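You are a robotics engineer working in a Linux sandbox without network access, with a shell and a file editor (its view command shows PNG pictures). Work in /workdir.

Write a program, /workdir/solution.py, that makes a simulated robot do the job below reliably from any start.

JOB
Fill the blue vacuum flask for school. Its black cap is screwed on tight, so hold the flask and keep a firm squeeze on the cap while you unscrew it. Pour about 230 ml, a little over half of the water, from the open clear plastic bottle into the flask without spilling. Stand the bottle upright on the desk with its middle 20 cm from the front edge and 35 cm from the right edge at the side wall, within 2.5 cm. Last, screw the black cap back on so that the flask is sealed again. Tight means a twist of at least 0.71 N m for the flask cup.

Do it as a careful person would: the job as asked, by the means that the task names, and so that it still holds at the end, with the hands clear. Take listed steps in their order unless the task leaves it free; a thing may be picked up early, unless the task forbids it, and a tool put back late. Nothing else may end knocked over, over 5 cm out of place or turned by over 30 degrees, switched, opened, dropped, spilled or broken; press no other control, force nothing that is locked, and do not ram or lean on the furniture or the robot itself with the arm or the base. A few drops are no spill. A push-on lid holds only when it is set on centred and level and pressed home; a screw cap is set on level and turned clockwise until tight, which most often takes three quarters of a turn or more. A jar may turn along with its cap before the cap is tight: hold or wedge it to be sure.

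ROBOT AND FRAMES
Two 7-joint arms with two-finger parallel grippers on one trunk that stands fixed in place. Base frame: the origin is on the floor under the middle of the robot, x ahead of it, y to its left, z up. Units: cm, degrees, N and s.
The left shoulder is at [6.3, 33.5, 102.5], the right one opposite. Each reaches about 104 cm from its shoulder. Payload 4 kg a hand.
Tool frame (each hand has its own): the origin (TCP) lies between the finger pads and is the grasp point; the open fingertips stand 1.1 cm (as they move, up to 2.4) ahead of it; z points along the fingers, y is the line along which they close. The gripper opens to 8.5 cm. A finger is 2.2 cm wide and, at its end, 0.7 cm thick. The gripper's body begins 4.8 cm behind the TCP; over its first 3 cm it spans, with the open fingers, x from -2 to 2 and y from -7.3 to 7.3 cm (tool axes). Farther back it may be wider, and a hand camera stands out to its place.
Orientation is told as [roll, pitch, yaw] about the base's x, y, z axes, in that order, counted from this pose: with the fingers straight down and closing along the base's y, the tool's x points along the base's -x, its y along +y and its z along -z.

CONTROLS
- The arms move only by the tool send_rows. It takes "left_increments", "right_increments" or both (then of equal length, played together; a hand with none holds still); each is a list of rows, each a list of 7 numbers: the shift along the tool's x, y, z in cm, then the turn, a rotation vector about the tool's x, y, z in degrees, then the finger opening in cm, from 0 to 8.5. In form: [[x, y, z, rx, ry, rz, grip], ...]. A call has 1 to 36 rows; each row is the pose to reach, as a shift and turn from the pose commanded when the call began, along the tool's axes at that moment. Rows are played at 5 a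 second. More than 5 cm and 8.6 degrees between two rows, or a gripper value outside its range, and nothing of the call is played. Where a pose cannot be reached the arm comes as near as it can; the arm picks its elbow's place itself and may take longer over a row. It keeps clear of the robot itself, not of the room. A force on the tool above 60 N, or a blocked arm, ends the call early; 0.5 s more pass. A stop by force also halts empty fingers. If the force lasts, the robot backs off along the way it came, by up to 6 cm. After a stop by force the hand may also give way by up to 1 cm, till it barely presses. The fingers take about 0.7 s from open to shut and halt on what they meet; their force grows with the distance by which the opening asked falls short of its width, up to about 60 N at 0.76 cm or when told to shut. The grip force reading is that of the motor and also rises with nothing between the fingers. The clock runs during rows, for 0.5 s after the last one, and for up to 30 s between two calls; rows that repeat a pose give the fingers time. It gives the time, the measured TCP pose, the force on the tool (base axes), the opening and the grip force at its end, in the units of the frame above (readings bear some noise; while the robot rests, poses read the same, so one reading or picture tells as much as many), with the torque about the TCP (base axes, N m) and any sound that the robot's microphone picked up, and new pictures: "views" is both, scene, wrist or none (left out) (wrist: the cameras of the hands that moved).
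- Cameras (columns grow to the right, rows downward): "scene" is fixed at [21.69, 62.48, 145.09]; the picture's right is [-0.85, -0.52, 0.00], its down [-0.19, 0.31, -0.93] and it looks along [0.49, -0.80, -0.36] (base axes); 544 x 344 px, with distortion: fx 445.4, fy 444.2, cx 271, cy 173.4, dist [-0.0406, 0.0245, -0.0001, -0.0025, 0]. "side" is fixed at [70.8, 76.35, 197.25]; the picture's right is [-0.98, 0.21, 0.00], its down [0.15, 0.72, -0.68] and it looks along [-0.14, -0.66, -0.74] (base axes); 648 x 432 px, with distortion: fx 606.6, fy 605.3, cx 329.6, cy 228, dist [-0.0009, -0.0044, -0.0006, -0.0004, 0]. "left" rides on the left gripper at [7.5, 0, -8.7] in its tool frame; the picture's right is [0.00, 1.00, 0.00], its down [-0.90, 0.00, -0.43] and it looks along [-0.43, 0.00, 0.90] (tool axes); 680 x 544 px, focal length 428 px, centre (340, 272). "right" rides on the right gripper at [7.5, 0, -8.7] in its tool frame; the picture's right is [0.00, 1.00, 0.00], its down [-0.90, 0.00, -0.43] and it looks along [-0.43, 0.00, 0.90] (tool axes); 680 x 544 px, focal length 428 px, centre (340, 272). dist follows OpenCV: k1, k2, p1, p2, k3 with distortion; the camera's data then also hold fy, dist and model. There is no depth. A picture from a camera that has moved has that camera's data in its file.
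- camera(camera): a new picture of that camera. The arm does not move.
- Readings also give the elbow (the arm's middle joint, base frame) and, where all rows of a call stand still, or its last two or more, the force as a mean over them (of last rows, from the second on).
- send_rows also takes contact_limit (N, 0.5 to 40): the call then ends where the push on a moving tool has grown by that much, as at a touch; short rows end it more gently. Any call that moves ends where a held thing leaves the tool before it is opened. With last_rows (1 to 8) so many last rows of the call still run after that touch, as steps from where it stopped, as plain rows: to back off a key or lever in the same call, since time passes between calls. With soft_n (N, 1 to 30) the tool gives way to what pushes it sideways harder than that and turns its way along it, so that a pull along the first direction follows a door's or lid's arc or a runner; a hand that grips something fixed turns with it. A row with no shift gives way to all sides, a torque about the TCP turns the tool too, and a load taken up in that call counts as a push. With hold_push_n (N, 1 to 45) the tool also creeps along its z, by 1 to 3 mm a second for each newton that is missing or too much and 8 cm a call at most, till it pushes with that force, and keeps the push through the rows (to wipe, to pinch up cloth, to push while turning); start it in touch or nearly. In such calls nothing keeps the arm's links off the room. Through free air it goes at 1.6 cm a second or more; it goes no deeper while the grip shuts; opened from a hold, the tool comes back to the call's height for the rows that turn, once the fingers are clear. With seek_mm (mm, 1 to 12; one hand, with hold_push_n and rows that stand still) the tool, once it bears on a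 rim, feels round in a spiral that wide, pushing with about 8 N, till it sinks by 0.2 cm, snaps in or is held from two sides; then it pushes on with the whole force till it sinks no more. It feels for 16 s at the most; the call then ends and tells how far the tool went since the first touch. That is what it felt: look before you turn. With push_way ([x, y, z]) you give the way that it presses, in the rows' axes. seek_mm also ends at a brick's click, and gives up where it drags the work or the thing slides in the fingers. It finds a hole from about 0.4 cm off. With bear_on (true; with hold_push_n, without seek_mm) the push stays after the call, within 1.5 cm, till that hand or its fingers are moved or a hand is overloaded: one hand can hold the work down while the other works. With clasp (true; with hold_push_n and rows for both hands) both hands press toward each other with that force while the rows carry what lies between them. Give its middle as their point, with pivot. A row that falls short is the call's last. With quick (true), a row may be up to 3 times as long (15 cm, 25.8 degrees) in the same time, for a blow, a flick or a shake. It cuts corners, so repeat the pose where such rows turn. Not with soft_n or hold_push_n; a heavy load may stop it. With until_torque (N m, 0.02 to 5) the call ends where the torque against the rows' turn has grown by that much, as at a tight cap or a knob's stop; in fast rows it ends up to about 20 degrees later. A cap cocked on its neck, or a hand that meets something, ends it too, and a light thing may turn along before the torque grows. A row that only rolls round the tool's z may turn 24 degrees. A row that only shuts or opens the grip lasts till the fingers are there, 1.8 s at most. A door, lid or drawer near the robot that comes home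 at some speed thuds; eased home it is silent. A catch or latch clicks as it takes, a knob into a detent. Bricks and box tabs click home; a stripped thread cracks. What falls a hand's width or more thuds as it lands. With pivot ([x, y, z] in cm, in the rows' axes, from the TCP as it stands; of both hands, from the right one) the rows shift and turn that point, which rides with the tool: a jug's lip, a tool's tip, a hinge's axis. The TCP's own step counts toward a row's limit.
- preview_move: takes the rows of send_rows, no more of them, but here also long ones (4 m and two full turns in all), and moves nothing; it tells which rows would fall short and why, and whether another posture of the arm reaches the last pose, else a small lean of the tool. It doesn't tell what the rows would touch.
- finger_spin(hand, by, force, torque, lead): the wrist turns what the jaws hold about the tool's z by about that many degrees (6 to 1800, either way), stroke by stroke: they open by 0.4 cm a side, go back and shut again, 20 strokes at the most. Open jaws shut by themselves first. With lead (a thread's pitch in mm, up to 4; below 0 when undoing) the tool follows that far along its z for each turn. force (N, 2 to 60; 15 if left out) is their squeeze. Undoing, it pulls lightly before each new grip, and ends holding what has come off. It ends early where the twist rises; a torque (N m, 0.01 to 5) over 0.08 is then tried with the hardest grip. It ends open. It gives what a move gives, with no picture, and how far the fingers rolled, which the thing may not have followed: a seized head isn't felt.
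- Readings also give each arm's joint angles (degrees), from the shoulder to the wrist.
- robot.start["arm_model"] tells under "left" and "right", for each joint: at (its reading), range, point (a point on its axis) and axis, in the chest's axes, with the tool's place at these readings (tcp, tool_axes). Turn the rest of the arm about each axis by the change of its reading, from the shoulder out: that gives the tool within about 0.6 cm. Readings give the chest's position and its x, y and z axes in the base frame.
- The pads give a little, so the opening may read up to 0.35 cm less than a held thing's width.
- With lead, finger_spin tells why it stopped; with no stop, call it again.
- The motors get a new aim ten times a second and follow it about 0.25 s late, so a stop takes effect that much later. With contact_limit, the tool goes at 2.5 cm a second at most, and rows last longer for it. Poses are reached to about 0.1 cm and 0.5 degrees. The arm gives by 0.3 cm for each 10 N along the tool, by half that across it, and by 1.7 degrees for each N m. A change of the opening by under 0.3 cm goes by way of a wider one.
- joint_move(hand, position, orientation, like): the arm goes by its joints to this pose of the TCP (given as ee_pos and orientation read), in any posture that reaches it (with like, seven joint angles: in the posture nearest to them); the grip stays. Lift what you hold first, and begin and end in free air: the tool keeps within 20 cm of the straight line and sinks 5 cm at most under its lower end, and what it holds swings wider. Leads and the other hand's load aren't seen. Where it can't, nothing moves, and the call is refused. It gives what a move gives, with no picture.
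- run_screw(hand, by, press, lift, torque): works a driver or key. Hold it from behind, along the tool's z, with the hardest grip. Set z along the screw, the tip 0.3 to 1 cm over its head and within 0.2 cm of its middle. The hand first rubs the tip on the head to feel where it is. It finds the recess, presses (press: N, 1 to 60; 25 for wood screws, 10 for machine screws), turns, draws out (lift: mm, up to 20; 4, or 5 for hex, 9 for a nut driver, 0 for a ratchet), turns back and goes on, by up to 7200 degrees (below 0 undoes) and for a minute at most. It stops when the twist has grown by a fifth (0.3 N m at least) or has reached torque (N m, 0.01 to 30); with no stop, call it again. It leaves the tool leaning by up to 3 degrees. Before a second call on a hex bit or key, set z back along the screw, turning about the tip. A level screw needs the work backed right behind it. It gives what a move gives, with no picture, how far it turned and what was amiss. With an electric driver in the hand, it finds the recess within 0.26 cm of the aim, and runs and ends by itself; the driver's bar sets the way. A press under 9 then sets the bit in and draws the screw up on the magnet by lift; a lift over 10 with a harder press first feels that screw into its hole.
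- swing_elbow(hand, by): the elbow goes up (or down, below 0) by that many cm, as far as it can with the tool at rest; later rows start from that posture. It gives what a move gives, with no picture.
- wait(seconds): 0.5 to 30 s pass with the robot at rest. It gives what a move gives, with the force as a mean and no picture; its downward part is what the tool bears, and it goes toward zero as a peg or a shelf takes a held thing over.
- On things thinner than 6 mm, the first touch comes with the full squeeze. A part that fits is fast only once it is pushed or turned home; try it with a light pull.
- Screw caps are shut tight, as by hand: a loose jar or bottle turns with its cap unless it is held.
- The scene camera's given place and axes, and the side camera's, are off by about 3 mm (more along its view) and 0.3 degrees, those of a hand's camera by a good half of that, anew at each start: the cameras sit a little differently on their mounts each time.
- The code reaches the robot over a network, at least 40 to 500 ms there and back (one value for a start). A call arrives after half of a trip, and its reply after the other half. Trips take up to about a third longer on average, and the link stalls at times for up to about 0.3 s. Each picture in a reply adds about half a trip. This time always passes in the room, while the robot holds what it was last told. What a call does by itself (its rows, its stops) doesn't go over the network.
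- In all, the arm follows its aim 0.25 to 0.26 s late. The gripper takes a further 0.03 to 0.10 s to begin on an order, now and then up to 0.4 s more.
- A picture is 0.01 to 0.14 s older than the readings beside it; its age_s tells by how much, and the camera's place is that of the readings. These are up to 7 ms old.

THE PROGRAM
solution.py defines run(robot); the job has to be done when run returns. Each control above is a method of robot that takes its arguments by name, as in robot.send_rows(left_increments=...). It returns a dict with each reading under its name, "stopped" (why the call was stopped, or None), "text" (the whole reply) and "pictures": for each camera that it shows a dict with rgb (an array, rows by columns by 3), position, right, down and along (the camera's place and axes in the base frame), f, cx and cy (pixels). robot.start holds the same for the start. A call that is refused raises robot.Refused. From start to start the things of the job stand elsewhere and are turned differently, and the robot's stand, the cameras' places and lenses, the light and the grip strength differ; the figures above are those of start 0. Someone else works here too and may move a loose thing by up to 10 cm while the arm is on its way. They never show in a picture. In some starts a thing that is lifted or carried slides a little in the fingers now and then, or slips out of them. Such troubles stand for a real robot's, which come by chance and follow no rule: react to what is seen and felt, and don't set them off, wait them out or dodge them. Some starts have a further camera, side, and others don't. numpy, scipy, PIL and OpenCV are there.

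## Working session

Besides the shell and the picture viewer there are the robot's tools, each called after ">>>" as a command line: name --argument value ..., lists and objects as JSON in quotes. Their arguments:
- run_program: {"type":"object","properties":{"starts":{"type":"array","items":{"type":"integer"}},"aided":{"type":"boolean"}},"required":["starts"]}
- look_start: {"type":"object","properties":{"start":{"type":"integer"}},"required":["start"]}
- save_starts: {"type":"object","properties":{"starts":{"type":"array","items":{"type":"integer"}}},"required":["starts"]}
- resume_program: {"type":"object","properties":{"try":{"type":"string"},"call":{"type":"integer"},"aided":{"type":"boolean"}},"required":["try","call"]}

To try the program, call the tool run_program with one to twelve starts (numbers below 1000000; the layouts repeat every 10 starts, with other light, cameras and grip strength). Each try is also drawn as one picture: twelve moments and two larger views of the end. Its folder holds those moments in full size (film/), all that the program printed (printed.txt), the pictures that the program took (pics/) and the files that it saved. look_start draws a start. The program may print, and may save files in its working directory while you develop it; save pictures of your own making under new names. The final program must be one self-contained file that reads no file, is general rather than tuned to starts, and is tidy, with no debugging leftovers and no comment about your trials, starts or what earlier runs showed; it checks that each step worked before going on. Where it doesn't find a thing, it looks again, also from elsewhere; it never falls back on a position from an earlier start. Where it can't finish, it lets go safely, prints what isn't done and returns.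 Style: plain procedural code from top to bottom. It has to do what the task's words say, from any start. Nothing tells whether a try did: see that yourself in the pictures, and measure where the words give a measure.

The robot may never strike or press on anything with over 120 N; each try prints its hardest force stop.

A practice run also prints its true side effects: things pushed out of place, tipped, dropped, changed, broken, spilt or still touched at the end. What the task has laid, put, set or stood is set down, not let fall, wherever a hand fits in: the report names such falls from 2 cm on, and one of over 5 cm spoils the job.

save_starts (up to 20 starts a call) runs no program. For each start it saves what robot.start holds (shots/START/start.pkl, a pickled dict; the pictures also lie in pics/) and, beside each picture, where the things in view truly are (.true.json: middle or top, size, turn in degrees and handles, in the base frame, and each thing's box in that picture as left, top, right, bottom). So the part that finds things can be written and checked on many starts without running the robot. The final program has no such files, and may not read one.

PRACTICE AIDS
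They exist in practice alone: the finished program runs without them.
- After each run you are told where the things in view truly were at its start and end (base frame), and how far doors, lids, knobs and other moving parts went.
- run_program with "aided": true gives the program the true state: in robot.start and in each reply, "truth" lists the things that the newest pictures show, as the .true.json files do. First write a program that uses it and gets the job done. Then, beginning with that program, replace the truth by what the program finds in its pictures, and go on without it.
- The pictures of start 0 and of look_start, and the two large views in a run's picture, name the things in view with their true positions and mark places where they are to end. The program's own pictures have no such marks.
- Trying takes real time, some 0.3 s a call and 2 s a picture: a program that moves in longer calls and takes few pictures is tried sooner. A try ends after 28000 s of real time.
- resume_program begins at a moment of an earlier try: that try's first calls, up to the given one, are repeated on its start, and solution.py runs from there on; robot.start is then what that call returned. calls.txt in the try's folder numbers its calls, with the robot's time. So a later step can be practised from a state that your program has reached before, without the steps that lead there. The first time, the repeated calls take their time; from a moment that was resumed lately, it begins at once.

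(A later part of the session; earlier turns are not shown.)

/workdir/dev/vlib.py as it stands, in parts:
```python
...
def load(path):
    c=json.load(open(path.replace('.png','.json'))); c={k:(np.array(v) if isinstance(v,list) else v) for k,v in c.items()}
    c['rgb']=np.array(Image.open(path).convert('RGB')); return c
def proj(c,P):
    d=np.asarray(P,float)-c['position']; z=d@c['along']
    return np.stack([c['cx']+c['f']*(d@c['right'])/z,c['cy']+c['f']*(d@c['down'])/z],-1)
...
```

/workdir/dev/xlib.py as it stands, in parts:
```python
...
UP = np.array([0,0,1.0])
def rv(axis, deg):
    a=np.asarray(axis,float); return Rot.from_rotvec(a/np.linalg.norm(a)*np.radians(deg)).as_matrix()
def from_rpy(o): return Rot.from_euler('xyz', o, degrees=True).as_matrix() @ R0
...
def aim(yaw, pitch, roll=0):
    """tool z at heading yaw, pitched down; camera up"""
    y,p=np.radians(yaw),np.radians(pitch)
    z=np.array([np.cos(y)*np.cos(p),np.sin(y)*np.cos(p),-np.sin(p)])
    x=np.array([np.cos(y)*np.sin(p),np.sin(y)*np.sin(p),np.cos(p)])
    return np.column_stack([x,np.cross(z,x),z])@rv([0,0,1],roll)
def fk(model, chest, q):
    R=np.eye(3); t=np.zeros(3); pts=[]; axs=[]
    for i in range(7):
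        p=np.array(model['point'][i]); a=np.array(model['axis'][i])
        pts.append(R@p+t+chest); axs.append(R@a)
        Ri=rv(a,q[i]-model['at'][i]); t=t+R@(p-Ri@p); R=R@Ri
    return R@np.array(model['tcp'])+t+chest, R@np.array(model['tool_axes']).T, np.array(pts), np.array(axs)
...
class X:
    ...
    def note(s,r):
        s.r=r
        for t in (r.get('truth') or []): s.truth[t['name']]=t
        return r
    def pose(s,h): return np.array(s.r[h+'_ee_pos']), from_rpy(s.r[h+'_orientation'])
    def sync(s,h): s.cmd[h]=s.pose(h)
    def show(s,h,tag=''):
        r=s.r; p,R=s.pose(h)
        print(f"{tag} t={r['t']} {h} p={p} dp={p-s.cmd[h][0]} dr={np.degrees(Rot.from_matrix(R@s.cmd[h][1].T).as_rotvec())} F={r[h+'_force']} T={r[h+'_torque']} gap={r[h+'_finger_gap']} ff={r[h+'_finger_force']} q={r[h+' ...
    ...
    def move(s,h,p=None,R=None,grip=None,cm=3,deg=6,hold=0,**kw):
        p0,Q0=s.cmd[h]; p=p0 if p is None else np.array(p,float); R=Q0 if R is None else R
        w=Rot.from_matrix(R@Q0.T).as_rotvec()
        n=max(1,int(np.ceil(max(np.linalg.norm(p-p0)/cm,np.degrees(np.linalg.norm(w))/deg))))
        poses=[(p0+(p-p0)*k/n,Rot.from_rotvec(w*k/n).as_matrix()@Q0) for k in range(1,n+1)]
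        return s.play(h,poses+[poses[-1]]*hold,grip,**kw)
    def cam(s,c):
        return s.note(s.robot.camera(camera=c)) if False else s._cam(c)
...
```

View /workdir/pics/a.png

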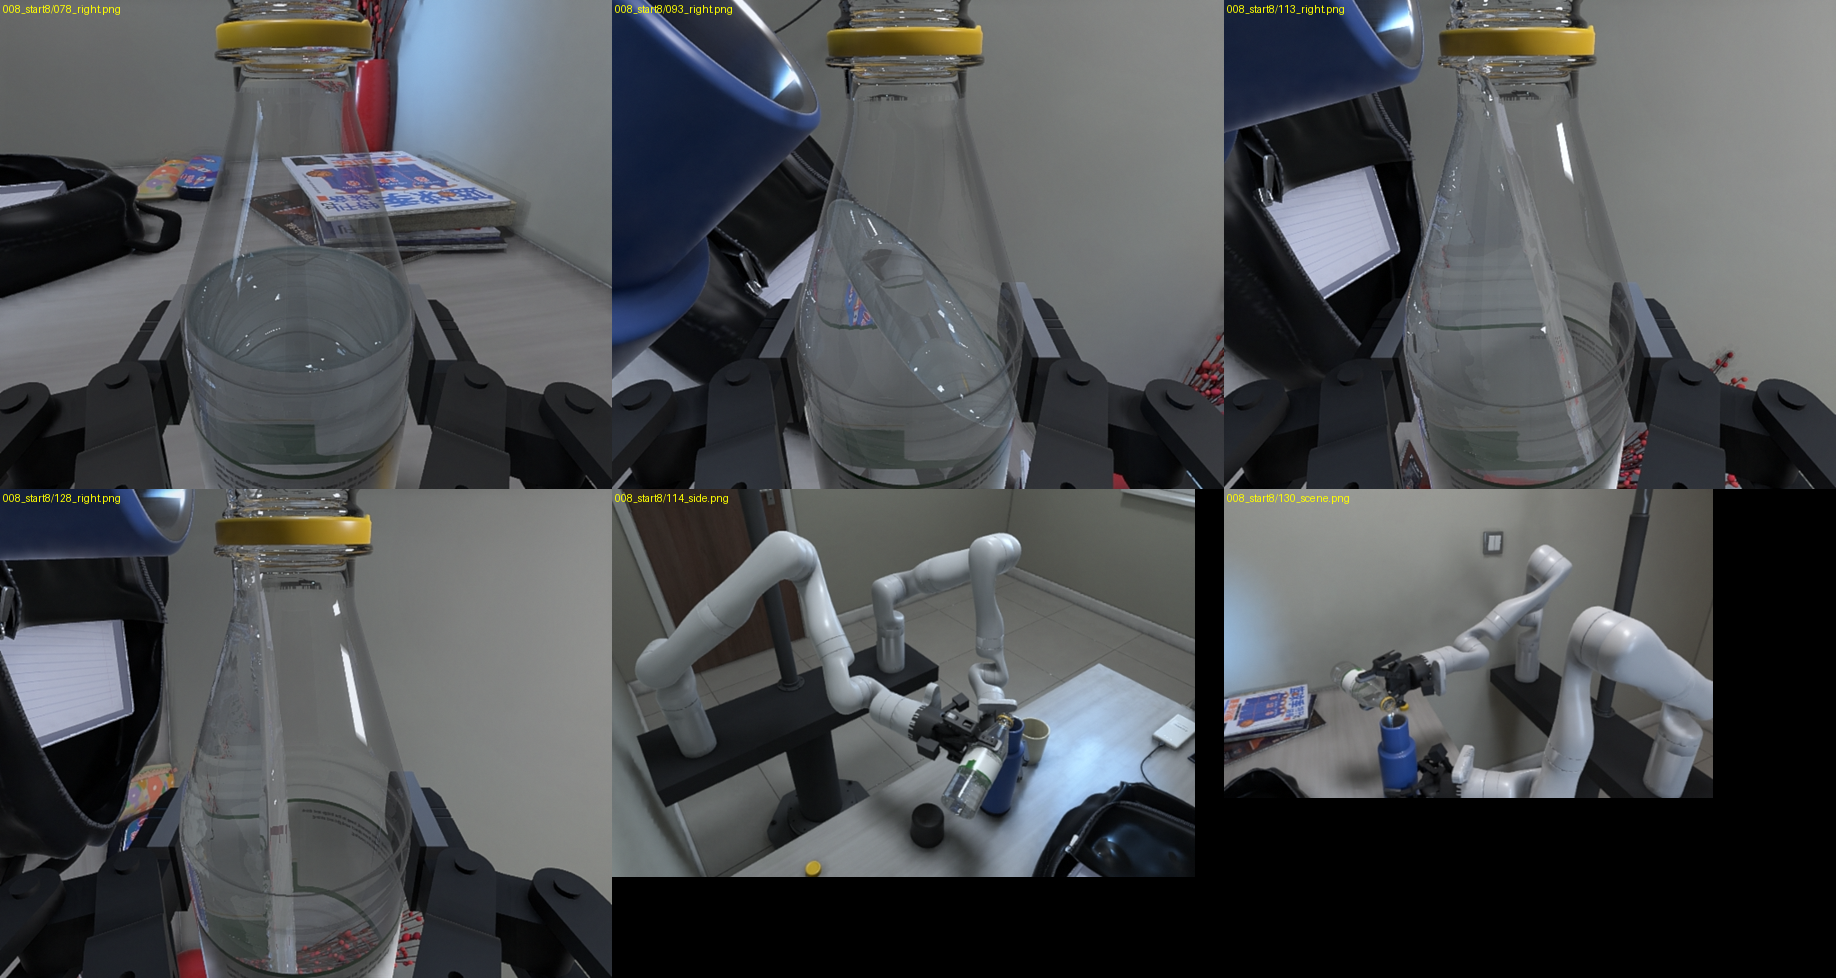

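```bash
cd /workdir; cat > dev/e4.py <<'E'
import time
def extra(r): return [l for l in r['text'].split('\n') if not l.startswith(('left','right','chest','t:'))]
def play2(x,h,steps,**kw):
    p0,Q0=x.cmd[h]
    rows=[[*map(float,Q0.T@(p-p0)),*map(float,np.degrees(Rot.from_matrix(Q0.T@R).as_rotvec())),float(g)] for p,R,g in steps]
    r=x.note(x.robot.send_rows(**{h+'_increments':rows},**kw)); x.cmd[h]=steps[-1][:2]; x.grip[h]=steps[-1][2]
    if r['stopped']: x.sync(h)
    return r
def run(robot):
    x=X(robot); t0=time.time()
    F=np.array([71.3,16,0]); pc=F+[0,0,102.23]
    def log(tag):
        r=x.r; print(tag,f"t={r['t']} real={time.time()-t0:.0f}",x.pose('right')[0],r.get('right_mean force'),r['right_torque'],r['right_finger_gap'],'L',r['left_ee_pos'],r['left_torque'][2],extra(r))
    x.move('right',pc+[0,0,7],aim(70,40))
    x.move('right',pc+[0,0,3],cm=1,hold=2); log('+3')
    for d in ([0.4,0,3],[0.8,0,3],[-0.4,0,3],[-0.8,0,3],[0,0,1],[0.4,0,1],[0.8,0,1],[0,0,0.4],[0.25,0,0.4],[0.25,0,0],[0.25,0,-0.3],[0.25,0,-0.6]):
        x.move('right',pc+d,cm=0.5,hold=2); log(d)
    x.cam('right'); print(x.truth['flask cup'])
    pc=pc+[0.25,0,-0.3]; ya,yb=70,15; total=0
    for k in range(10):
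        st=[(pc-[0,0,0.045*i/13],aim(a,40),0) for i,a in enumerate(np.linspace(ya,yb,14))]
        st+=[st[-1]]*2
        r=play2(x,'right',st,until_torque=0.75); total+=55; log(total)
        if r['stopped']: break
        pc=st[-1][0]
        if k in (0,2): x.cam('right'); print(x.truth['flask cup'])
        st=[(pc,aim(yb,40),8.5)]+[(pc+[0,0,0.2],aim(a,40),8.5) for a in np.linspace(yb,ya,8)[1:]]+[(pc+[0,0,0.2],aim(ya,40),8.5),(pc+[0,0,0.2],aim(ya,40),0)]
        play2(x,'right',st)
    x.show('right'); x.cam('right'); print(x.truth['flask cup'],x.truth['vacuum flask'])
    for k in range(4):
        p,R=x.cmd['right']; x.move('right',p,rv(UP,-2.5)@R,hold=2); log('more')
        if x.r['right_torque'][2]>1.15: break
    x.move('right',grip=8.5); x.cam('right'); print(x.truth['flask cup'],x.truth['vacuum flask'])
E
cat dev/xlib.py dev/e4.py > solution.py
```

```text
(no output)
```

>>> resume_program --try "006_start8" --call 42 --aided true

```text
start 8: the program ran to its end; ended at 148 s after 24 calls; force stops 0; side effects: flask is still touched; picture: runs/009_start8/film.png
truly, at the start (base frame, cm): vacuum flask middle [71.3, 16.0, 90.6], turned -122.0 degrees; water bottle middle [63.5, -16.7, 88.6], turned 144.0 degrees; desk front strip top [65.5, 19.0, 78.0], turned -90.0 degrees; flask cup middle [71.3, 16.0, 101.2], turned -122.0 degrees
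truly, at the end (base frame, cm): vacuum flask middle [70.9, 16.6, 90.8], turned -118.0 degrees; water bottle middle [63.5, -16.7, 88.6], turned 144.0 degrees; flask cup middle [54.3, 13.4, 81.7], turned 143.0 degrees; mug middle [65.5, 32.7, 82.7], turned -90.0 degrees; backpack zip pull middle [90.4, 17.1, 85.8], turned to 24.9 degrees (shut 0.0, open 175.0); backpack zip slider middle [90.7, 15.5, 84.7], turned -78.0 degrees; document case lid middle [103.8, 22.7, 81.7], turned to -0.0 degrees (shut 0.0, open 175.0); green exercise book cover middle [103.5, 22.7, 79.5], turned to -0.0 degrees (shut 0.0, open 180.0); A4 writing pad middle [103.9, 22.7, 80.5], turned -83.0 degrees; clear document case middle [103.9, 22.7, 80.7], turned -83.0 degrees; backpack middle [106.2, 24.7, 81.0]; lid middle [61.0, -25.0, 78.6], turned -90.0 degrees
truly, parts that move: backpack zip pull turns from 0 (shut) to 175 (open) degrees: 24.9 at the start, 24.9 to 24.9 on the way, 24.9 at the end; document case lid turns from 0 (shut) to 175 (open) degrees: -0 at the start, -0 to -0 on the way, -0 at the end; green exercise book cover turns from 0 (shut) to 180 (open) degrees: -0 at the start, -0 to -0 on the way, -0 at the end
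8, 0.01] 0.0 L [71.25, 16.32, 88.24] -0.04 []
[0.8, 0, 1] t=121.2 real=31 [ 71.96  15.85 103.41] [-6.6, -2.28, 1.99] [-0.19, 0.14, 0.04] 0.0 L [71.38, 16.34, 88.27] -0.09 []
[0, 0, 0.4] t=122.8 real=35 [ 71.48  15.73 103.36] [-1.89, -1.55, 6.27] [-0.09, -0.01, 0.05] 0.0 L [71.18, 16.34, 88.22] -0.13 []
[0.25, 0, 0.4] t=124.2 real=37 [ 71.6   15.79 103.37] [-3.9, -2.32, 6.97] [-0.16, 0.11, -0.08] 0.0 L [71.22, 16.36, 88.24] 0.1 []
[0.25, 0, 0] t=125.7 real=40 [ 71.57  15.78 103.36] [-3.97, -3.18, 10.49] [-0.19, 0.16, -0.06] 0.0 L [71.21, 16.35, 88.23] 0.08 []
[0.25, 0, -0.3] t=127.1 real=43 [ 71.58  15.76 103.37] [-4.82, -2.82, 12.94] [-0.22, 0.18, 0.26] 0.0 L [71.22, 16.35, 88.23] -0.36 []
[0.25, 0, -0.6] t=128.5 real=46 [ 71.54  15.77 103.35] [-4.09, -3.44, 14.21] [-0.26, 0.23, 0.06] 0.0 L [71.2, 16.35, 88.23] -0.17 []
{'name': 'flask cup', 'centre': [54.3, 13.4, 81.7], 'size': [7.4, 7.2, 6.6], 'yaw': 143.0, 'tilt': 90, 'foot_top_z': [77.9, 85.5]}
55 t=133.1 real=56 [ 71.51  15.87 103.36] [-6.95, -2.25, 15.16] [-0.11, 0.46, 0.2] 0.0 L [71.3, 16.36, 88.25] -0.27 []
{'name': 'flask cup', 'centre': [54.3, 13.4, 81.7], 'size': [7.4, 7.2, 6.6], 'yaw': 143.0, 'tilt': 90, 'foot_top_z': [77.9, 85.5]}
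110 t=142.0 real=76 [ 72.32  15.08 103.82] None [-0.32, -0.15, -0.07] 1.48 L [70.96, 16.49, 88.3] 0.12 ['stopped in row 6 (right hand): the torque grew by the amount asked; the commanded pose is now the measured one']
 t=142.0 right p=[ 72.32  15.08 103.82] dp=[0. 0. 0.] dr=[0. 0. 0.] F=[0.2, -0.2, -0.6] T=[-0.32, -0.15, -0.07] gap=1.48 ff=48.8 q=[26.4, 44.4, -5.5, 63.2, -32.8, 28.6, 50.1] stop=stopped in row 6 (right hand): the torque grew by the amount asked; the commanded pose is now the measured one
{'name': 'flask cup', 'centre': [54.3, 13.4, 81.7], 'size': [7.4, 7.2, 6.6], 'yaw': 143.0, 'tilt': 90, 'foot_top_z': [77.9, 85.5]} {'name': 'vacuum flask', 'centre': [71.1, 16.4, 90.7], 'size': [7.6, 7.6, 25.3], 'yaw': -118.0, 'tilt': 1, 'foot_top_z': [77.9, 103.5]}
more t=143.8 real=81 [ 72.3   15.11 103.82] [1.07, -1.07, -0.35] [-0.25, -0.13, 0.86] 1.44 L [70.95, 16.54, 88.3] -0.83 []
more t=145.3 real=84 [ 72.24  15.1  103.84] [-0.15, -2.4, 0.06] [-0.38, -0.15, 1.22] 1.47 L [70.92, 16.55, 88.3] -1.2 []
{'name': 'flask cup', 'centre': [54.3, 13.4, 81.7], 'size': [7.4, 7.2, 6.6], 'yaw': 143.0, 'tilt': 90, 'foot_top_z': [77.9, 85.5]} {'name': 'vacuum flask', 'centre': [70.9, 16.6, 90.8], 'size': [7.6, 7.6, 25.3], 'yaw': -118.0, 'tilt': 3, 'foot_top_z': [77.9, 103.7]}
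```

```bash
cd /workdir; cut -c1-230 runs/009*/printed.txt | head -16
```

```text
+3 t=110.2 real=10 [ 71.38  15.85 105.29] [0.16, -0.05, 0.05] [0.02, 0.01, 0.0] 0.0 L [71.09, 16.3, 88.2] -0.01 []
[0.4, 0, 3] t=111.6 real=12 [ 71.78  15.84 105.29] [-0.3, -0.23, -0.27] [0.0, 0.02, 0.03] 0.0 L [71.1, 16.3, 88.2] -0.01 []
[0.8, 0, 3] t=113.0 real=15 [ 72.18  15.88 105.21] [0.16, -0.05, -0.25] [0.03, 0.01, -0.04] 0.0 L [71.1, 16.3, 88.2] 0.02 []
[-0.4, 0, 3] t=114.8 real=18 [ 71.01  15.79 105.22] [0.1, 0.04, -0.07] [-0.02, 0.03, 0.01] 0.0 L [71.1, 16.3, 88.2] 0.0 []
[-0.8, 0, 3] t=116.2 real=21 [ 70.64  15.85 105.23] [0.06, -0.11, -0.05] [-0.01, -0.01, 0.01] 0.0 L [71.1, 16.3, 88.2] 0.0 []
[0, 0, 1] t=118.5 real=25 [ 71.36  15.75 103.35] [-1.39, -0.89, 1.66] [-0.04, -0.02, -0.01] 0.0 L [71.13, 16.32, 88.2] 0.03 []
[0.4, 0, 1] t=119.8 real=28 [ 71.65  15.79 103.37] [-3.98, -1.21, 2.31] [-0.06, 0.08, 0.01] 0.0 L [71.25, 16.32, 88.24] -0.04 []
[0.8, 0, 1] t=121.2 real=31 [ 71.96  15.85 103.41] [-6.6, -2.28, 1.99] [-0.19, 0.14, 0.04] 0.0 L [71.38, 16.34, 88.27] -0.09 []
[0, 0, 0.4] t=122.8 real=35 [ 71.48  15.73 103.36] [-1.89, -1.55, 6.27] [-0.09, -0.01, 0.05] 0.0 L [71.18, 16.34, 88.22] -0.13 []
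[0.25, 0, 0.4] t=124.2 real=37 [ 71.6   15.79 103.37] [-3.9, -2.32, 6.97] [-0.16, 0.11, -0.08] 0.0 L [71.22, 16.36, 88.24] 0.1 []
[0.25, 0, 0] t=125.7 real=40 [ 71.57  15.78 103.36] [-3.97, -3.18, 10.49] [-0.19, 0.16, -0.06] 0.0 L [71.21, 16.35, 88.23] 0.08 []
[0.25, 0, -0.3] t=127.1 real=43 [ 71.58  15.76 103.37] [-4.82, -2.82, 12.94] [-0.22, 0.18, 0.26] 0.0 L [71.22, 16.35, 88.23] -0.36 []
[0.25, 0, -0.6] t=128.5 real=46 [ 71.54  15.77 103.35] [-4.09, -3.44, 14.21] [-0.26, 0.23, 0.06] 0.0 L [71.2, 16.35, 88.23] -0.17 []
{'name': 'flask cup', 'centre': [54.3, 13.4, 81.7], 'size': [7.4, 7.2, 6.6], 'yaw': 143.0, 'tilt': 90, 'foot_top_z': [77.9, 85.5]}
55 t=133.1 real=56 [ 71.51  15.87 103.36] [-6.95, -2.25, 15.16] [-0.11, 0.46, 0.2] 0.0 L [71.3, 16.36, 88.25] -0.27 []
{'name': 'flask cup', 'centre': [54.3, 13.4, 81.7], 'size': [7.4, 7.2, 6.6], 'yaw': 143.0, 'tilt': 90, 'foot_top_z': [77.9, 85.5]}
```

```bash
cd /workdir; sed -n 40,47p runs/009*/calls.txt; ls runs/009*/film runs/009*/pics
```

```text
40 102.5 s send_rows
41 103.1 s camera
42 105.8 s wait
43 107.9 s send_rows
44 110.2 s send_rows
45 111.6 s send_rows
46 113.0 s send_rows
47 114.8 s send_rows
runs/009_start8/film:
00_102s.png
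01_108s.png
02_108s.png
03_115s.png
04_115s.png
05_121s.png
06_121s.png
07_129s.png
08_129s.png
09_140s.png
10_140s.png
11_148s.png

runs/009_start8/pics:
080_right.json
080_right.png
082_right.json
082_right.png
086_right.json
086_right.png
090_right.json
090_right.png
```

View /workdir/runs/009_start8/film.png

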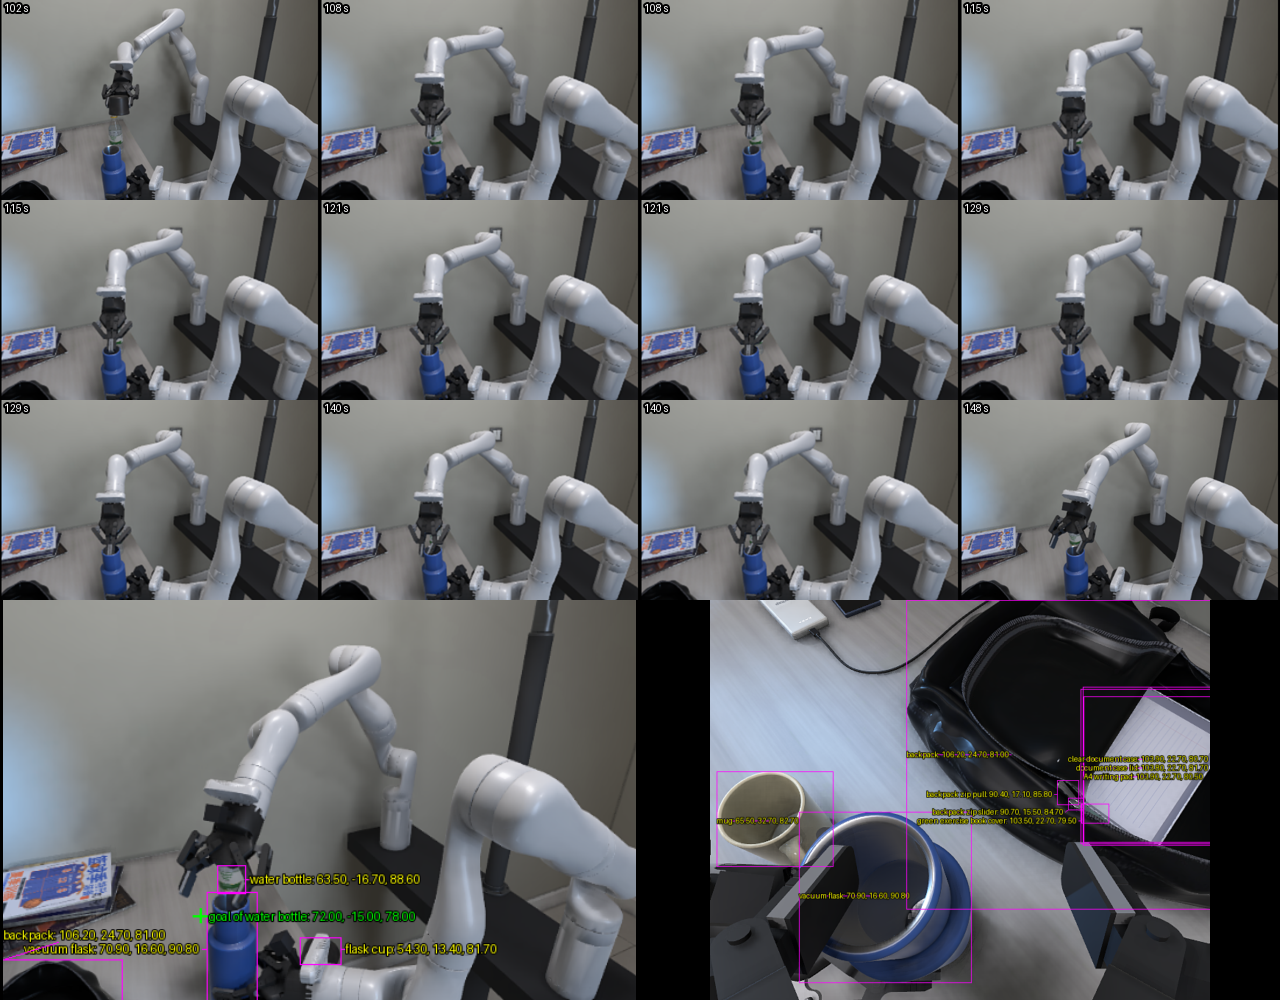

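```bash
cd /workdir; cat > dev/e5.py <<'E'
def extra(r): return [l for l in r['text'].split('\n') if not l.startswith(('left','right','chest','t:'))]
def run(robot):
    x=X(robot); print(x.grip,robot.start['text'])
    F=np.array([71.3,16,0]); pc=F+[0,0,102.23]
    x.move('right',pc+[0,0,7],aim(70,40),views='both'); x.show('right'); print(extra(x.r)); print(x.truth['flask cup'])
E
cat dev/xlib.py dev/e5.py > solution.py
```

```text
(no output)
```

>>> resume_program --try "006_start8" --call 42 --aided true

```text
start 8: the program ran to its end; ended at 108 s after 1 calls; force stops 0; side effects: flask is still touched; flask/cap is still touched; picture: runs/010_start8/film.png
truly, at the start (base frame, cm): vacuum flask middle [71.3, 16.0, 90.6], turned -122.0 degrees; water bottle middle [63.5, -16.7, 88.6], turned 144.0 degrees; desk front strip top [65.5, 19.0, 78.0], turned -90.0 degrees; flask cup middle [71.3, 16.0, 101.2], turned -122.0 degrees
truly, at the end (base frame, cm): vacuum flask middle [71.3, 16.1, 90.6], turned -117.0 degrees; water bottle middle [63.5, -16.7, 88.6], turned 144.0 degrees; flask cup middle [71.4, 16.0, 108.5], turned -74.0 degrees; backpack zip pull middle [90.4, 17.1, 85.8], turned to 24.9 degrees (shut 0.0, open 175.0); mug middle [65.5, 32.7, 82.7], turned -90.0 degrees; backpack zip slider middle [90.7, 15.5, 84.7], turned -78.0 degrees; document case lid middle [103.8, 22.7, 81.7], turned to -0.0 degrees (shut 0.0, open 175.0); green exercise book cover middle [103.5, 22.7, 79.5], turned to -0.0 degrees (shut 0.0, open 180.0); A4 writing pad middle [103.9, 22.7, 80.5], turned -83.0 degrees; clear document case middle [103.9, 22.7, 80.7], turned -83.0 degrees; backpack middle [106.2, 24.7, 81.0]; lid middle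 [61.0, -25.0, 78.6], turned -90.0 degrees
truly, parts that move: backpack zip pull turns from 0 (shut) to 175 (open) degrees: 24.9 at the start, 24.9 to 24.9 on the way, 24.9 at the end; document case lid turns from 0 (shut) to 175 (open) degrees: -0 at the start, -0 to -0 on the way, -0 at the end; green exercise book cover turns from 0 (shut) to 180 (open) degrees: -0 at the start, -0 to -0 on the way, -0 at the end
{'left': 0, 'right': 0} t: 105.8
left_ee_pos: [71.11, 16.28, 88.2]
left_orientation: [-0.8, 82.0, 139.2]
left_force: [0.0, 0.2, 3.8]
left_mean force: [0.16, -0.02, 3.03]
left_torque: [0.1, -0.12, 0.01]
left_finger_gap: 7.25
left_finger_force: 45.4
left_joint angles: [-7.5, 60.3, -4.6, 110.1, 46.4, -72.3, -4.1]
left_elbow: [41.81, 38.21, 123.06]
right_ee_pos: [64.38, 0.16, 111.29]
right_orientation: [-0.3, 65.1, -114.1]
right_force: [0.6, 0.2, -0.1]
right_mean force: [-0.12, -0.1, -0.48]
right_torque: [0.0, 0.01, 0.01]
right_finger_gap: 7.34
right_finger_force: 48.2
right_joint angles: [3.9, 28.9, -7.5, 90.0, -77.2, 47.7, 106.9]
right_elbow: [26.3, -32.09, 139.01]
chest position: [-0.0, -0.0, 102.47]
chest axes: [[1.0, 0.0, 0.0001], [0.0, 1.0, 0.0], [-0.0001, 0.0, 1.0]]
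 t=107.8 right p=[ 71.42  15.88 109.02] dp=[ 0.12 -0.12 -0.21] dr=[-0.16 -0.15 -0.13] F=[0.7, 0.2, -1.2] T=[-0.01, 0.0, 0.06] gap=7.34 ff=48.1 q=[27.7, 48.7, 8.1, 43.7, -48.3, 57.3, 61.5] stop=None
[]
{'name': 'flask cup', 'centre': [71.5, 15.9, 108.5], 'size': [7.4, 7.2, 6.6], 'yaw': -74.0, 'tilt': 0, 'foot_top_z': [105.1, 111.8]}
```

```bash
cd /workdir; python3 - <<'E'
s=open('dev/e4.py').read()
s=s.replace("    x.move('right',pc+[0,0,7],aim(70,40))\n","    x.cmd['right']=(pc+[0,0,7],aim(70,40))\n")
s=s.replace("hold=2); log(d)","hold=2); log(d)\n        if x.r['right_finger_gap']<5: return")
open('dev/e4.py','w').write(s)
E
cat dev/xlib.py dev/e4.py > solution.py
```

```text
(no output)
```

>>> resume_program --try "010_start8" --call 43 --aided true

```text
start 8: the program ran to its end; ended at 195 s after 36 calls; force stops 0; side effects: flask is still touched; picture: runs/011_start8/film.png
truly, at the start (base frame, cm): vacuum flask middle [71.3, 16.0, 90.6], turned -122.0 degrees; water bottle middle [63.5, -16.7, 88.6], turned 144.0 degrees; desk front strip top [65.5, 19.0, 78.0], turned -90.0 degrees; flask cup middle [71.3, 16.0, 101.2], turned -122.0 degrees
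truly, at the end (base frame, cm): vacuum flask middle [71.5, 16.3, 90.7], turned -119.0 degrees; water bottle middle [63.5, -16.7, 88.6], turned 144.0 degrees; flask cup middle [71.7, 16.3, 101.3], turned -66.0 degrees; mug middle [65.5, 32.7, 82.7], turned -90.0 degrees; backpack zip pull middle [90.4, 17.1, 85.8], turned to 24.9 degrees (shut 0.0, open 175.0); backpack zip slider middle [90.7, 15.5, 84.7], turned -78.0 degrees; document case lid middle [103.8, 22.7, 81.7], turned to -0.0 degrees (shut 0.0, open 175.0); green exercise book cover middle [103.5, 22.7, 79.5], turned to -0.0 degrees (shut 0.0, open 180.0); A4 writing pad middle [103.9, 22.7, 80.5], turned -83.0 degrees; clear document case middle [103.9, 22.7, 80.7], turned -83.0 degrees; backpack middle [106.2, 24.7, 81.0]; lid middle [61.0, -25.0, 78.6], turned -90.0 degrees
truly, parts that move: backpack zip pull turns from 0 (shut) to 175 (open) degrees: 24.9 at the start, 24.9 to 24.9 on the way, 24.9 at the end; document case lid turns from 0 (shut) to 175 (open) degrees: -0 at the start, -0 to -0 on the way, -0 at the end; green exercise book cover turns from 0 (shut) to 180 (open) degrees: -0 at the start, -0 to -0 on the way, -0 at the end
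-129.0, 'tilt': 1, 'foot_top_z': [98.2, 105.0]}
110 t=144.4 real=75 [ 71.48  16.01 102.08] [-2.34, -0.07, 3.08] [-0.04, 0.47, 0.1] 7.32 L [71.31, 16.38, 88.24] -0.09 ['stops so far: 1']
165 t=152.7 real=94 [ 71.54  16.02 102.1 ] [-0.49, 0.37, 4.89] [-0.06, 0.36, 0.09] 7.32 L [71.27, 16.38, 88.26] -0.14 ['stops so far: 1']
{'name': 'flask cup', 'centre': [71.8, 16.1, 101.5], 'size': [7.4, 7.2, 6.6], 'yaw': 121.0, 'tilt': 2, 'foot_top_z': [98.0, 104.9]}
220 t=161.9 real=115 [ 71.48  16.05 101.97] [-0.56, -0.48, 3.47] [-0.04, 0.34, 0.1] 7.24 L [71.25, 16.43, 88.24] -0.09 ['stops so far: 1']
275 t=170.4 real=133 [ 71.5   16.01 101.99] [-0.55, 0.16, 4.89] [-0.55, 0.13, -0.01] 7.29 L [71.23, 16.4, 88.25] -0.12 ['stops so far: 1']
330 t=179.6 real=154 [ 71.54  16.09 101.86] [-0.12, -0.99, 3.08] [-0.21, 0.37, 0.05] 7.38 L [71.27, 16.44, 88.24] -0.07 ['stops so far: 1']
385 t=186.8 real=167 [ 71.53  16.04 101.83] None [-0.07, 0.12, -0.42] 7.39 L [71.25, 16.52, 88.23] 0.37 ['stops so far: 1', 'stopped in row 6 (right hand): the torque grew by the amount asked; the commanded pose is now the measured one']
 t=186.8 right p=[ 71.53  16.04 101.83] dp=[0. 0. 0.] dr=[0. 0. 0.] F=[-2.4, -0.3, 1.5] T=[-0.07, 0.12, -0.42] gap=7.39 ff=48.7 q=[21.3, 46.6, -20.3, 64.2, -6.1, 23.8, 27.6] stop=stopped in row 6 (right hand): the torque grew by the amount asked; the commanded pose is now the measured one
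{'name': 'flask cup', 'centre': [71.7, 16.3, 101.3], 'size': [7.4, 7.2, 6.6], 'yaw': -60.0, 'tilt': 1, 'foot_top_z': [97.9, 104.7]} {'name': 'vacuum flask', 'centre': [71.5, 16.3, 90.7], 'size': [7.6, 7.6, 25.3], 'yaw': -118.0, 'tilt': 1, 'foot_top_z': [78.0, 103.5]}
more t=188.7 real=173 [ 71.49  16.03 101.83] [-0.22, -0.42, 0.28] [-0.03, -0.02, 0.41] 7.39 L [71.24, 16.52, 88.22] -0.38 ['stops so far: 1']
more t=190.1 real=175 [ 71.46  16.03 101.83] [-0.77, -0.63, -0.03] [-0.1, -0.14, 0.86] 7.39 L [71.22, 16.54, 88.21] -0.82 ['stops so far: 1']
more t=191.6 real=179 [ 71.49  16.   101.83] [-1.36, -0.6, -0.1] [-0.31, 0.12, 1.03] 7.39 L [71.22, 16.5, 88.22] -1.06 ['stops so far: 1']
more t=192.9 real=181 [ 71.43  15.98 101.84] [-2.2, -0.75, 0.14] [-0.3, -0.02, 0.81] 7.39 L [71.21, 16.5, 88.22] -0.86 ['stops so far: 1']
{'name': 'flask cup', 'centre': [71.7, 16.3, 101.3], 'size': [7.4, 7.2, 6.6], 'yaw': -66.0, 'tilt': 1, 'foot_top_z': [97.9, 104.7]} {'name': 'vacuum flask', 'centre': [71.5, 16.3, 90.7], 'size': [7.6, 7.6, 25.3], 'yaw': -118.0, 'tilt': 1, 'foot_top_z': [78.0, 103.5]}
```

```bash
cd /workdir; cut -c1-230 runs/011*/printed.txt | head -16
```

```text
+3 t=110.1 real=4 [ 71.27  15.85 107.07] [-1.78, -2.1, 16.54] [0.42, 0.26, 0.07] 7.34 L [71.1, 16.33, 88.21] -0.03 []
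[0.4, 0, 3] t=111.5 real=6 [ 71.49  15.96 107.09] [-5.03, -2.27, 17.28] [0.41, 0.37, 0.11] 7.34 L [71.19, 16.36, 88.22] -0.05 []
[0.8, 0, 3] t=112.9 real=9 [ 71.7   16.09 107.12] [-6.31, -2.22, 16.5] [0.43, 0.46, 0.15] 7.34 L [71.27, 16.42, 88.26] -0.1 []
[-0.4, 0, 3] t=114.7 real=12 [ 71.09  15.82 107.1 ] [2.47, 0.3, 16.25] [0.49, 0.08, -0.1] 7.34 L [71.07, 16.29, 88.2] -0.01 []
[-0.8, 0, 3] t=116.1 real=15 [ 70.9   15.8  107.07] [3.59, 0.42, 15.71] [0.48, -0.22, -0.07] 7.34 L [71.06, 16.29, 88.21] -0.05 []
[0, 0, 1] t=118.9 real=19 [ 71.28  15.97 106.8 ] [-3.99, -3.16, 29.49] [0.0, 0.0, -0.02] 7.34 L [71.19, 16.41, 88.24] 0.02 ['stops so far: 1', 'stopped in row 7 (right hand): the arm was blocked; the commanded pose is now the meas
[0.4, 0, 1] t=121.7 real=24 [ 71.48  16.02 104.52] [-4.39, -0.37, 11.87] [-0.4, 0.4, 0.1] 7.34 L [71.27, 16.37, 88.25] -0.11 ['stops so far: 1']
[0.8, 0, 1] t=123.1 real=27 [ 71.77  16.06 104.5 ] [-7.06, -1.2, 11.64] [-0.45, 0.61, 0.09] 7.34 L [71.38, 16.41, 88.26] -0.16 ['stops so far: 1']
[0, 0, 0.4] t=124.8 real=31 [ 71.31  15.97 103.84] [-2.15, -0.47, 12.29] [-0.59, 0.46, 0.11] 7.34 L [71.19, 16.36, 88.2] -0.17 ['stops so far: 1']
[0.25, 0, 0.4] t=126.2 real=33 [ 71.44  16.02 103.8 ] [-2.9, -0.88, 11.76] [-0.54, 0.46, 0.13] 7.34 L [71.24, 16.37, 88.22] -0.21 ['stops so far: 1']
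[0.25, 0, 0] t=127.7 real=36 [ 71.45  16.03 103.18] [-2.67, -0.68, 10.15] [-0.56, 0.52, 0.09] 7.34 L [71.24, 16.36, 88.22] -0.14 ['stops so far: 1']
[0.25, 0, -0.3] t=129.1 real=38 [ 71.41  16.03 102.46] [-2.15, -0.31, 7.1] [-0.58, 0.47, 0.12] 7.34 L [71.23, 16.35, 88.22] -0.2 ['stops so far: 1']
[0.25, 0, -0.6] t=130.6 real=42 [ 71.41  16.04 102.43] [-2.0, 0.02, 7.78] [-0.59, 0.51, 0.1] 7.34 L [71.23, 16.36, 88.21] -0.17 ['stops so far: 1']
{'name': 'flask cup', 'centre': [71.5, 16.1, 101.9], 'size': [7.4, 7.2, 6.6], 'yaw': -74.0, 'tilt': 3, 'foot_top_z': [98.3, 105.5]}
55 t=135.1 real=52 [ 71.67  16.06 102.12] [-0.89, 2.69, 2.85] [-0.02, 0.27, 0.08] 7.34 L [71.33, 16.33, 88.24] -0.1 ['stops so far: 1']
{'name': 'flask cup', 'centre': [71.7, 16.1, 101.6], 'size': [7.4, 7.2, 6.6], 'yaw': -129.0, 'tilt': 1, 'foot_top_z': [98.2, 105.0]}
```

```bash
cd /workdir; cat > dev/t_ik.py <<'E'
import sys; sys.path.insert(0,'dev')
from xlib import *
s=pickle.load(open('shots/8/start.pkl','rb')); ch=np.array(s['chest position'])
def follow(h,q,p1,R1,w=np.ones(7),n=20):
    m=s['arm_model'][h]; q=np.array(q,float); p0,Q0,_,_=fk(m,ch,q)
    wv=Rot.from_matrix(R1@Q0.T).as_rotvec()
    for k in range(1,n+1):
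        pt=p0+(np.array(p1)-p0)*k/n; Rt=Rot.from_rotvec(wv*k/n).as_matrix()@Q0
        for it in range(3):
            p,R,pts,ax=fk(m,ch,q)
            J=np.vstack([np.cross(ax,p-pts).T/100,ax.T])*w
            e=np.r_[(pt-p)/100,Rot.from_matrix(Rt@R.T).as_rotvec()]
            q+=np.degrees(w*(J.T@np.linalg.solve(J@J.T+1e-5*np.eye(6),e)))
    return q
cases=[('right',[25.7,48.4,-1.2,57.5,-45.5,41,65.3],[71.3,16,101.9],aim(10,40),[69.9,57,60.4,59.5,-32.8,37,-18.9]),
('left',[-14.6,57.9,-1.4,121.4,53.7,-80.7,0.3],[71.1,16.2,88.05],aim(-40,8),[-7.1,60.4,-4.3,110,46.2,-72.6,-4.3]),
('right',[25.6,52.5,6.1,36.6,-47.9,63.5,63.1],[64.3,0,111.25],aim(66,25),[3.9,28.9,-7.5,90.0,-77.2,47.7,106.9]),
('right',[3.9,28.9,-7.5,90.0,-77.2,47.7,106.9],[71.3,16,109.2],aim(70,40),[27.7,48.7,8.1,43.7,-48.3,57.3,61.5]),
('right',[39.3,47.7,8.6,101.6,-16.2,-58.4,2.5],[74.3,7.95,100.9],aim(20,0,-50),[53.9,55.2,26.2,97.1,-20.9,-54.4,40.1]),
('right',[56.5,64.6,2.3,129.7,-67.9,-93.6,-14],[63.5,-16.7,90],aim(-12,0),[46.4,63.4,8.9,120.8,-53.9,-85.8,-7.9])]
for h,q,p,R,qe in cases:
    print(follow(h,q,p,R).round(1),'\n',np.array(qe),'\n')
E
python3 dev/t_ik.py
cat > dev/t_hand.py <<'E'
import sys; sys.path.insert(0,'dev')
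from xlib import *; from vlib import *
def plane(c,p,R,ax,rng,s=22):
    a=np.arange(*rng[0],1/s); b=np.arange(rng[1][1],rng[1][0],-1/s); A,B=np.meshgrid(a,b)
    P=p+A[...,None]*R[:,2]+B[...,None]*R[:,ax]
    q=proj(c,P).astype(np.float32); im=cv2.remap(c['rgb'],q[...,0],q[...,1],cv2.INTER_CUBIC); im=np.clip(im**0.7*6.5,0,255).astype(np.uint8)
    for u in range(rng[0][0],rng[0][1],2):
        for v in range(rng[1][0],rng[1][1],2):
            cv2.circle(im,(int((u-rng[0][0])*s),int((rng[1][1]-v)*s)),3 if u%10==0 and v%10==0 else 1,(255,0,0),-1)
    return im
ims=[]
for i,cam,h,ax in((0,'scene','left',0),(2,'side','left',0),(6,'scene','left',1)):
    s=pickle.load(open(f'shots/{i}/start.pkl','rb'))
    ims.append(plane(s['pictures'][cam],np.array(s[h+'_ee_pos']),from_rpy(s[h+'_orientation']),ax,((-24,4),(-12,12))))
Image.fromarray(np.hstack(ims)).save('pics/a.png')
E
python3 dev/t_hand.py
```

```text
[ 70.4  57.4  61.5  59.8 -34.1  36.9 -18. ] 
 [ 69.9  57.   60.4  59.5 -32.8  37.  -18.9] 

[ -7.4  60.5  -4.6 110.1  46.4 -72.5  -4.1] 
 [ -7.1  60.4  -4.3 110.   46.2 -72.6  -4.3] 

[  2.7  28.8  -9.3  90.4 -76.6  46.8 106.9] 
 [  3.9  28.9  -7.5  90.  -77.2  47.7 106.9] 

[ 27.7  48.8   8.1  43.3 -48.3  57.7  61.2] 
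 [ 27.7  48.7   8.1  43.7 -48.3  57.3  61.5] 

[ 54.1  55.1  26.5  97.2 -20.9 -54.3  40. ] 
 [ 53.9  55.2  26.2  97.1 -20.9 -54.4  40.1] 

[ 46.6  63.5   9.1 120.9 -54.  -85.8  -8.1] 
 [ 46.4  63.4   8.9 120.8 -53.9 -85.8  -7.9] 
```

View /workdir/pics/a.png

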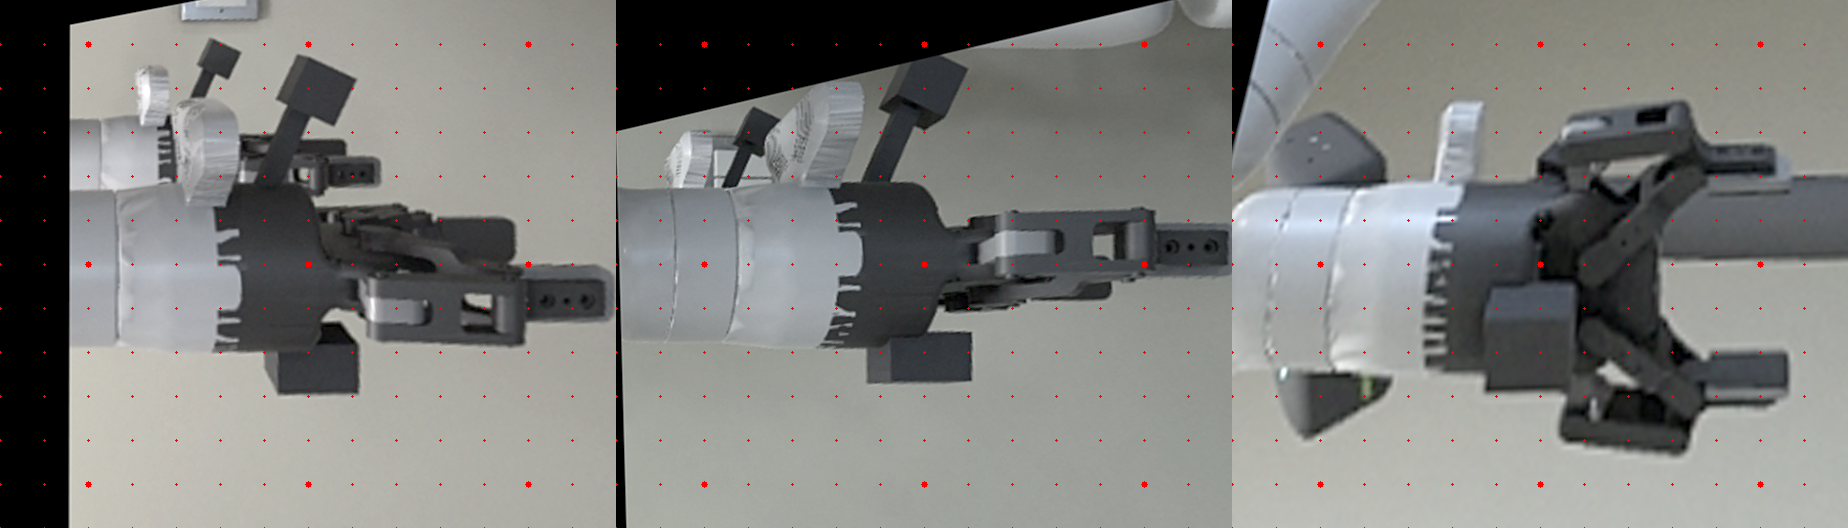

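```bash
cd /workdir; cat > dev/e6.py <<'E'
import time
def extra(r): return [l for l in r['text'].split('\n') if not l.startswith(('left','right','chest','t:'))]
def run(robot):
    x=X(robot); t0=time.time()
    pc=np.array([71.23,16.07,102.23]); R=aim(70,40)
    def log(tag):
        r=x.r; print(tag,f"t={r['t']}",x.pose('right')[0],np.degrees(Rot.from_matrix(x.pose('right')[1]@R.T).as_rotvec()),r.get('right_mean force',r['right_force']),r['right_torque'],r['right_finger_gap'],'L',r['left_ee_pos'],extra(r))
    def servo(p):
        for k in range(3):
            e=p-x.pose('right')[0]
            if np.linalg.norm(e[:2])<0.04: break
            x.move('right',x.cmd['right'][0]+e,R,cm=1); log('  servo')
    x.cmd['right']=(np.array([71.3,16,109.23]),R)
    servo(pc+[0,0,5.6])
    c=x.cmd['right'][0]
    x.move('right',c-[0,0,1.5],cm=0.4,hold=2); log('down1.5')
    if x.r['right_mean force'][2]<3:
        x.move('right',c-[0,0,5.4],cm=0.8,hold=2); log('down5.4')
        x.move('right',c-[0,0,6.0],cm=0.8,hold=2); log('down6')
    for off in ([0.15,0,0],[0.3,0,0],[-0.25,0.3,0]):
        x.move('right',c,R,cm=1)
        servo(pc+off+[0,0,5.6]); c2=x.cmd['right'][0]
        x.move('right',c2-[0,0,1.3],cm=0.4,hold=2); log(f'off {off}')
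        if x.r['right_finger_gap']<5: return
        if x.r['right_mean force'][2]<2: continue
        x.move('right',hold=2,hold_push_n=8,seek_mm=6,push_way=[float(v) for v in R.T@-UP]); x.sync('right'); log('seek')
        p=x.pose('right')[0]
        x.move('right',[p[0],p[1],c[2]],cm=1); log('up')
    x.cam('right'); print(x.truth['flask cup'],x.truth['vacuum flask'])
E
cat dev/xlib.py dev/e6.py > solution.py
```

```text
(no output)
```

>>> resume_program --try "010_start8" --call 43 --aided true

```text
start 8: the program ran to its end; ended at 166 s after 24 calls; force stops 0; side effects: flask is still touched; flask/cap is still touched; picture: runs/012_start8/film.png
truly, at the start (base frame, cm): vacuum flask middle [71.3, 16.0, 90.6], turned -122.0 degrees; water bottle middle [63.5, -16.7, 88.6], turned 144.0 degrees; desk front strip top [65.5, 19.0, 78.0], turned -90.0 degrees; flask cup middle [71.3, 16.0, 101.2], turned -122.0 degrees
truly, at the end (base frame, cm): vacuum flask middle [71.3, 16.1, 90.6], turned -117.0 degrees; water bottle middle [63.5, -16.7, 88.6], turned 144.0 degrees; flask cup middle [71.3, 16.0, 107.6], turned -74.0 degrees; backpack zip pull middle [90.4, 17.1, 85.8], turned to 24.9 degrees (shut 0.0, open 175.0); mug middle [65.5, 32.7, 82.7], turned -90.0 degrees; backpack zip slider middle [90.7, 15.5, 84.7], turned -78.0 degrees; document case lid middle [103.8, 22.7, 81.7], turned to -0.0 degrees (shut 0.0, open 175.0); green exercise book cover middle [103.5, 22.7, 79.5], turned to -0.0 degrees (shut 0.0, open 180.0); A4 writing pad middle [103.9, 22.7, 80.5], turned -83.0 degrees; clear document case middle [103.9, 22.7, 80.7], turned -83.0 degrees; backpack middle [106.2, 24.7, 81.0]; lid middle [61.0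, -25.0, 78.6], turned -90.0 degrees
truly, parts that move: backpack zip pull turns from 0 (shut) to 175 (open) degrees: 24.9 at the start, 24.9 to 24.9 on the way, 24.9 at the end; document case lid turns from 0 (shut) to 175 (open) degrees: -0 at the start, -0 to -0 on the way, -0 at the end; green exercise book cover turns from 0 (shut) to 180 (open) degrees: -0 at the start, -0 to -0 on the way, -0 at the end
 16.14 107.16] [ 0.14 -0.19 -0.15] [0.6, 0.19, 5.11] [-0.06, 0.14, 0.02] 7.34 L [71.07, 16.24, 88.19] []
seek t=131.6 [ 71.06  16.01 102.28] [ 0.68 -2.97 -0.78] [-0.28, -0.69, 4.33] [-0.03, 0.02, -0.01] 7.34 L [71.11, 16.26, 88.19] ['the right tool went since the first touch: [-0.3, -0.11, -4.88]', 'stopped in row 3 (right hand): it sank and bears again, or is held from two sides; the commanded pose is now the measured one']
up t=133.6 [ 71.05  16.1  108.1 ] [ 0.76 -3.06 -0.76] [-0.1, -0.7, 0.2] [-0.03, -0.04, -0.01] 7.34 L [71.11, 16.26, 88.19] []
  servo t=135.6 [ 71.56  16.02 107.88] [ 0.14 -0.19  0.05] [-0.4, -0.7, -1.1] [-0.01, 0.02, -0.01] 7.34 L [71.11, 16.27, 88.19] []
  servo t=136.7 [ 71.55  16.04 107.86] [ 0.14 -0.19  0.15] [0.1, 0.9, -0.9] [0.02, 0.0, -0.01] 7.34 L [71.11, 16.27, 88.19] []
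off [0.3, 0, 0] t=138.7 [ 71.52  16.06 107.16] [ 0.31 -0.32  0.07] [0.54, 0.0, 6.25] [-0.07, 0.19, 0.04] 7.34 L [71.11, 16.26, 88.19] []
seek t=147.6 [ 71.12  16.05 102.3 ] [ 0.83 -2.93  0.7 ] [-0.14, -0.65, 4.18] [-0.04, 0.03, 0.02] 7.34 L [71.11, 16.3, 88.19] ['the right tool went since the first touch: [-0.4, -0.03, -4.89]', 'stopped in row 3 (right hand): it sank and bears again, or is held from two sides; the commanded pose is now the measured one']
up t=149.6 [ 71.06  16.01 108.14] [ 0.83 -2.93  0.8 ] [-0.3, 0.3, -0.8] [0.05, 0.01, -0.03] 7.34 L [71.1, 16.29, 88.19] []
  servo t=151.7 [ 70.96  16.41 107.79] [ 0.19 -0.07  0.1 ] [-0.1, 1.0, 0.1] [0.03, -0.03, 0.0] 7.34 L [71.1, 16.29, 88.19] []
  servo t=152.7 [ 70.99  16.39 107.82] [ 0.19 -0.07  0.1 ] [0.5, 1.3, -0.3] [0.04, 0.03, 0.01] 7.34 L [71.1, 16.29, 88.19] []
off [-0.25, 0.3, 0] t=154.7 [ 70.99  16.41 107.15] [ 0.2  -0.34  0.19] [-0.11, -0.01, 5.44] [-0.13, 0.05, -0.01] 7.34 L [71.1, 16.28, 88.19] []
seek t=163.1 [ 71.13  15.93 102.23] [ 2.75 -1.52 -0.13] [0.15, -0.59, 3.93] [-0.09, 0.0, 0.0] 7.34 L [71.1, 16.3, 88.19] ['the right tool went since the first touch: [0.15, -0.47, -4.92]', 'stopped in row 3 (right hand): it sank and bears again, or is held from two sides; the commanded pose is now the measured one']
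up t=165.1 [ 71.21  15.96 108.11] [ 2.75 -1.52 -0.13] [-0.4, -0.1, -0.4] [0.01, 0.0, 0.04] 7.34 L [71.1, 16.29, 88.19] []
{'name': 'flask cup', 'centre': [71.3, 16.0, 107.6], 'size': [7.4, 7.2, 6.6], 'yaw': -74.0, 'tilt': 3, 'foot_top_z': [104.0, 111.1]} {'name': 'vacuum flask', 'centre': [71.3, 16.1, 90.6], 'size': [7.6, 7.6, 25.3], 'yaw': -117.0, 'tilt': 0, 'foot_top_z': [78.0, 103.3]}
```

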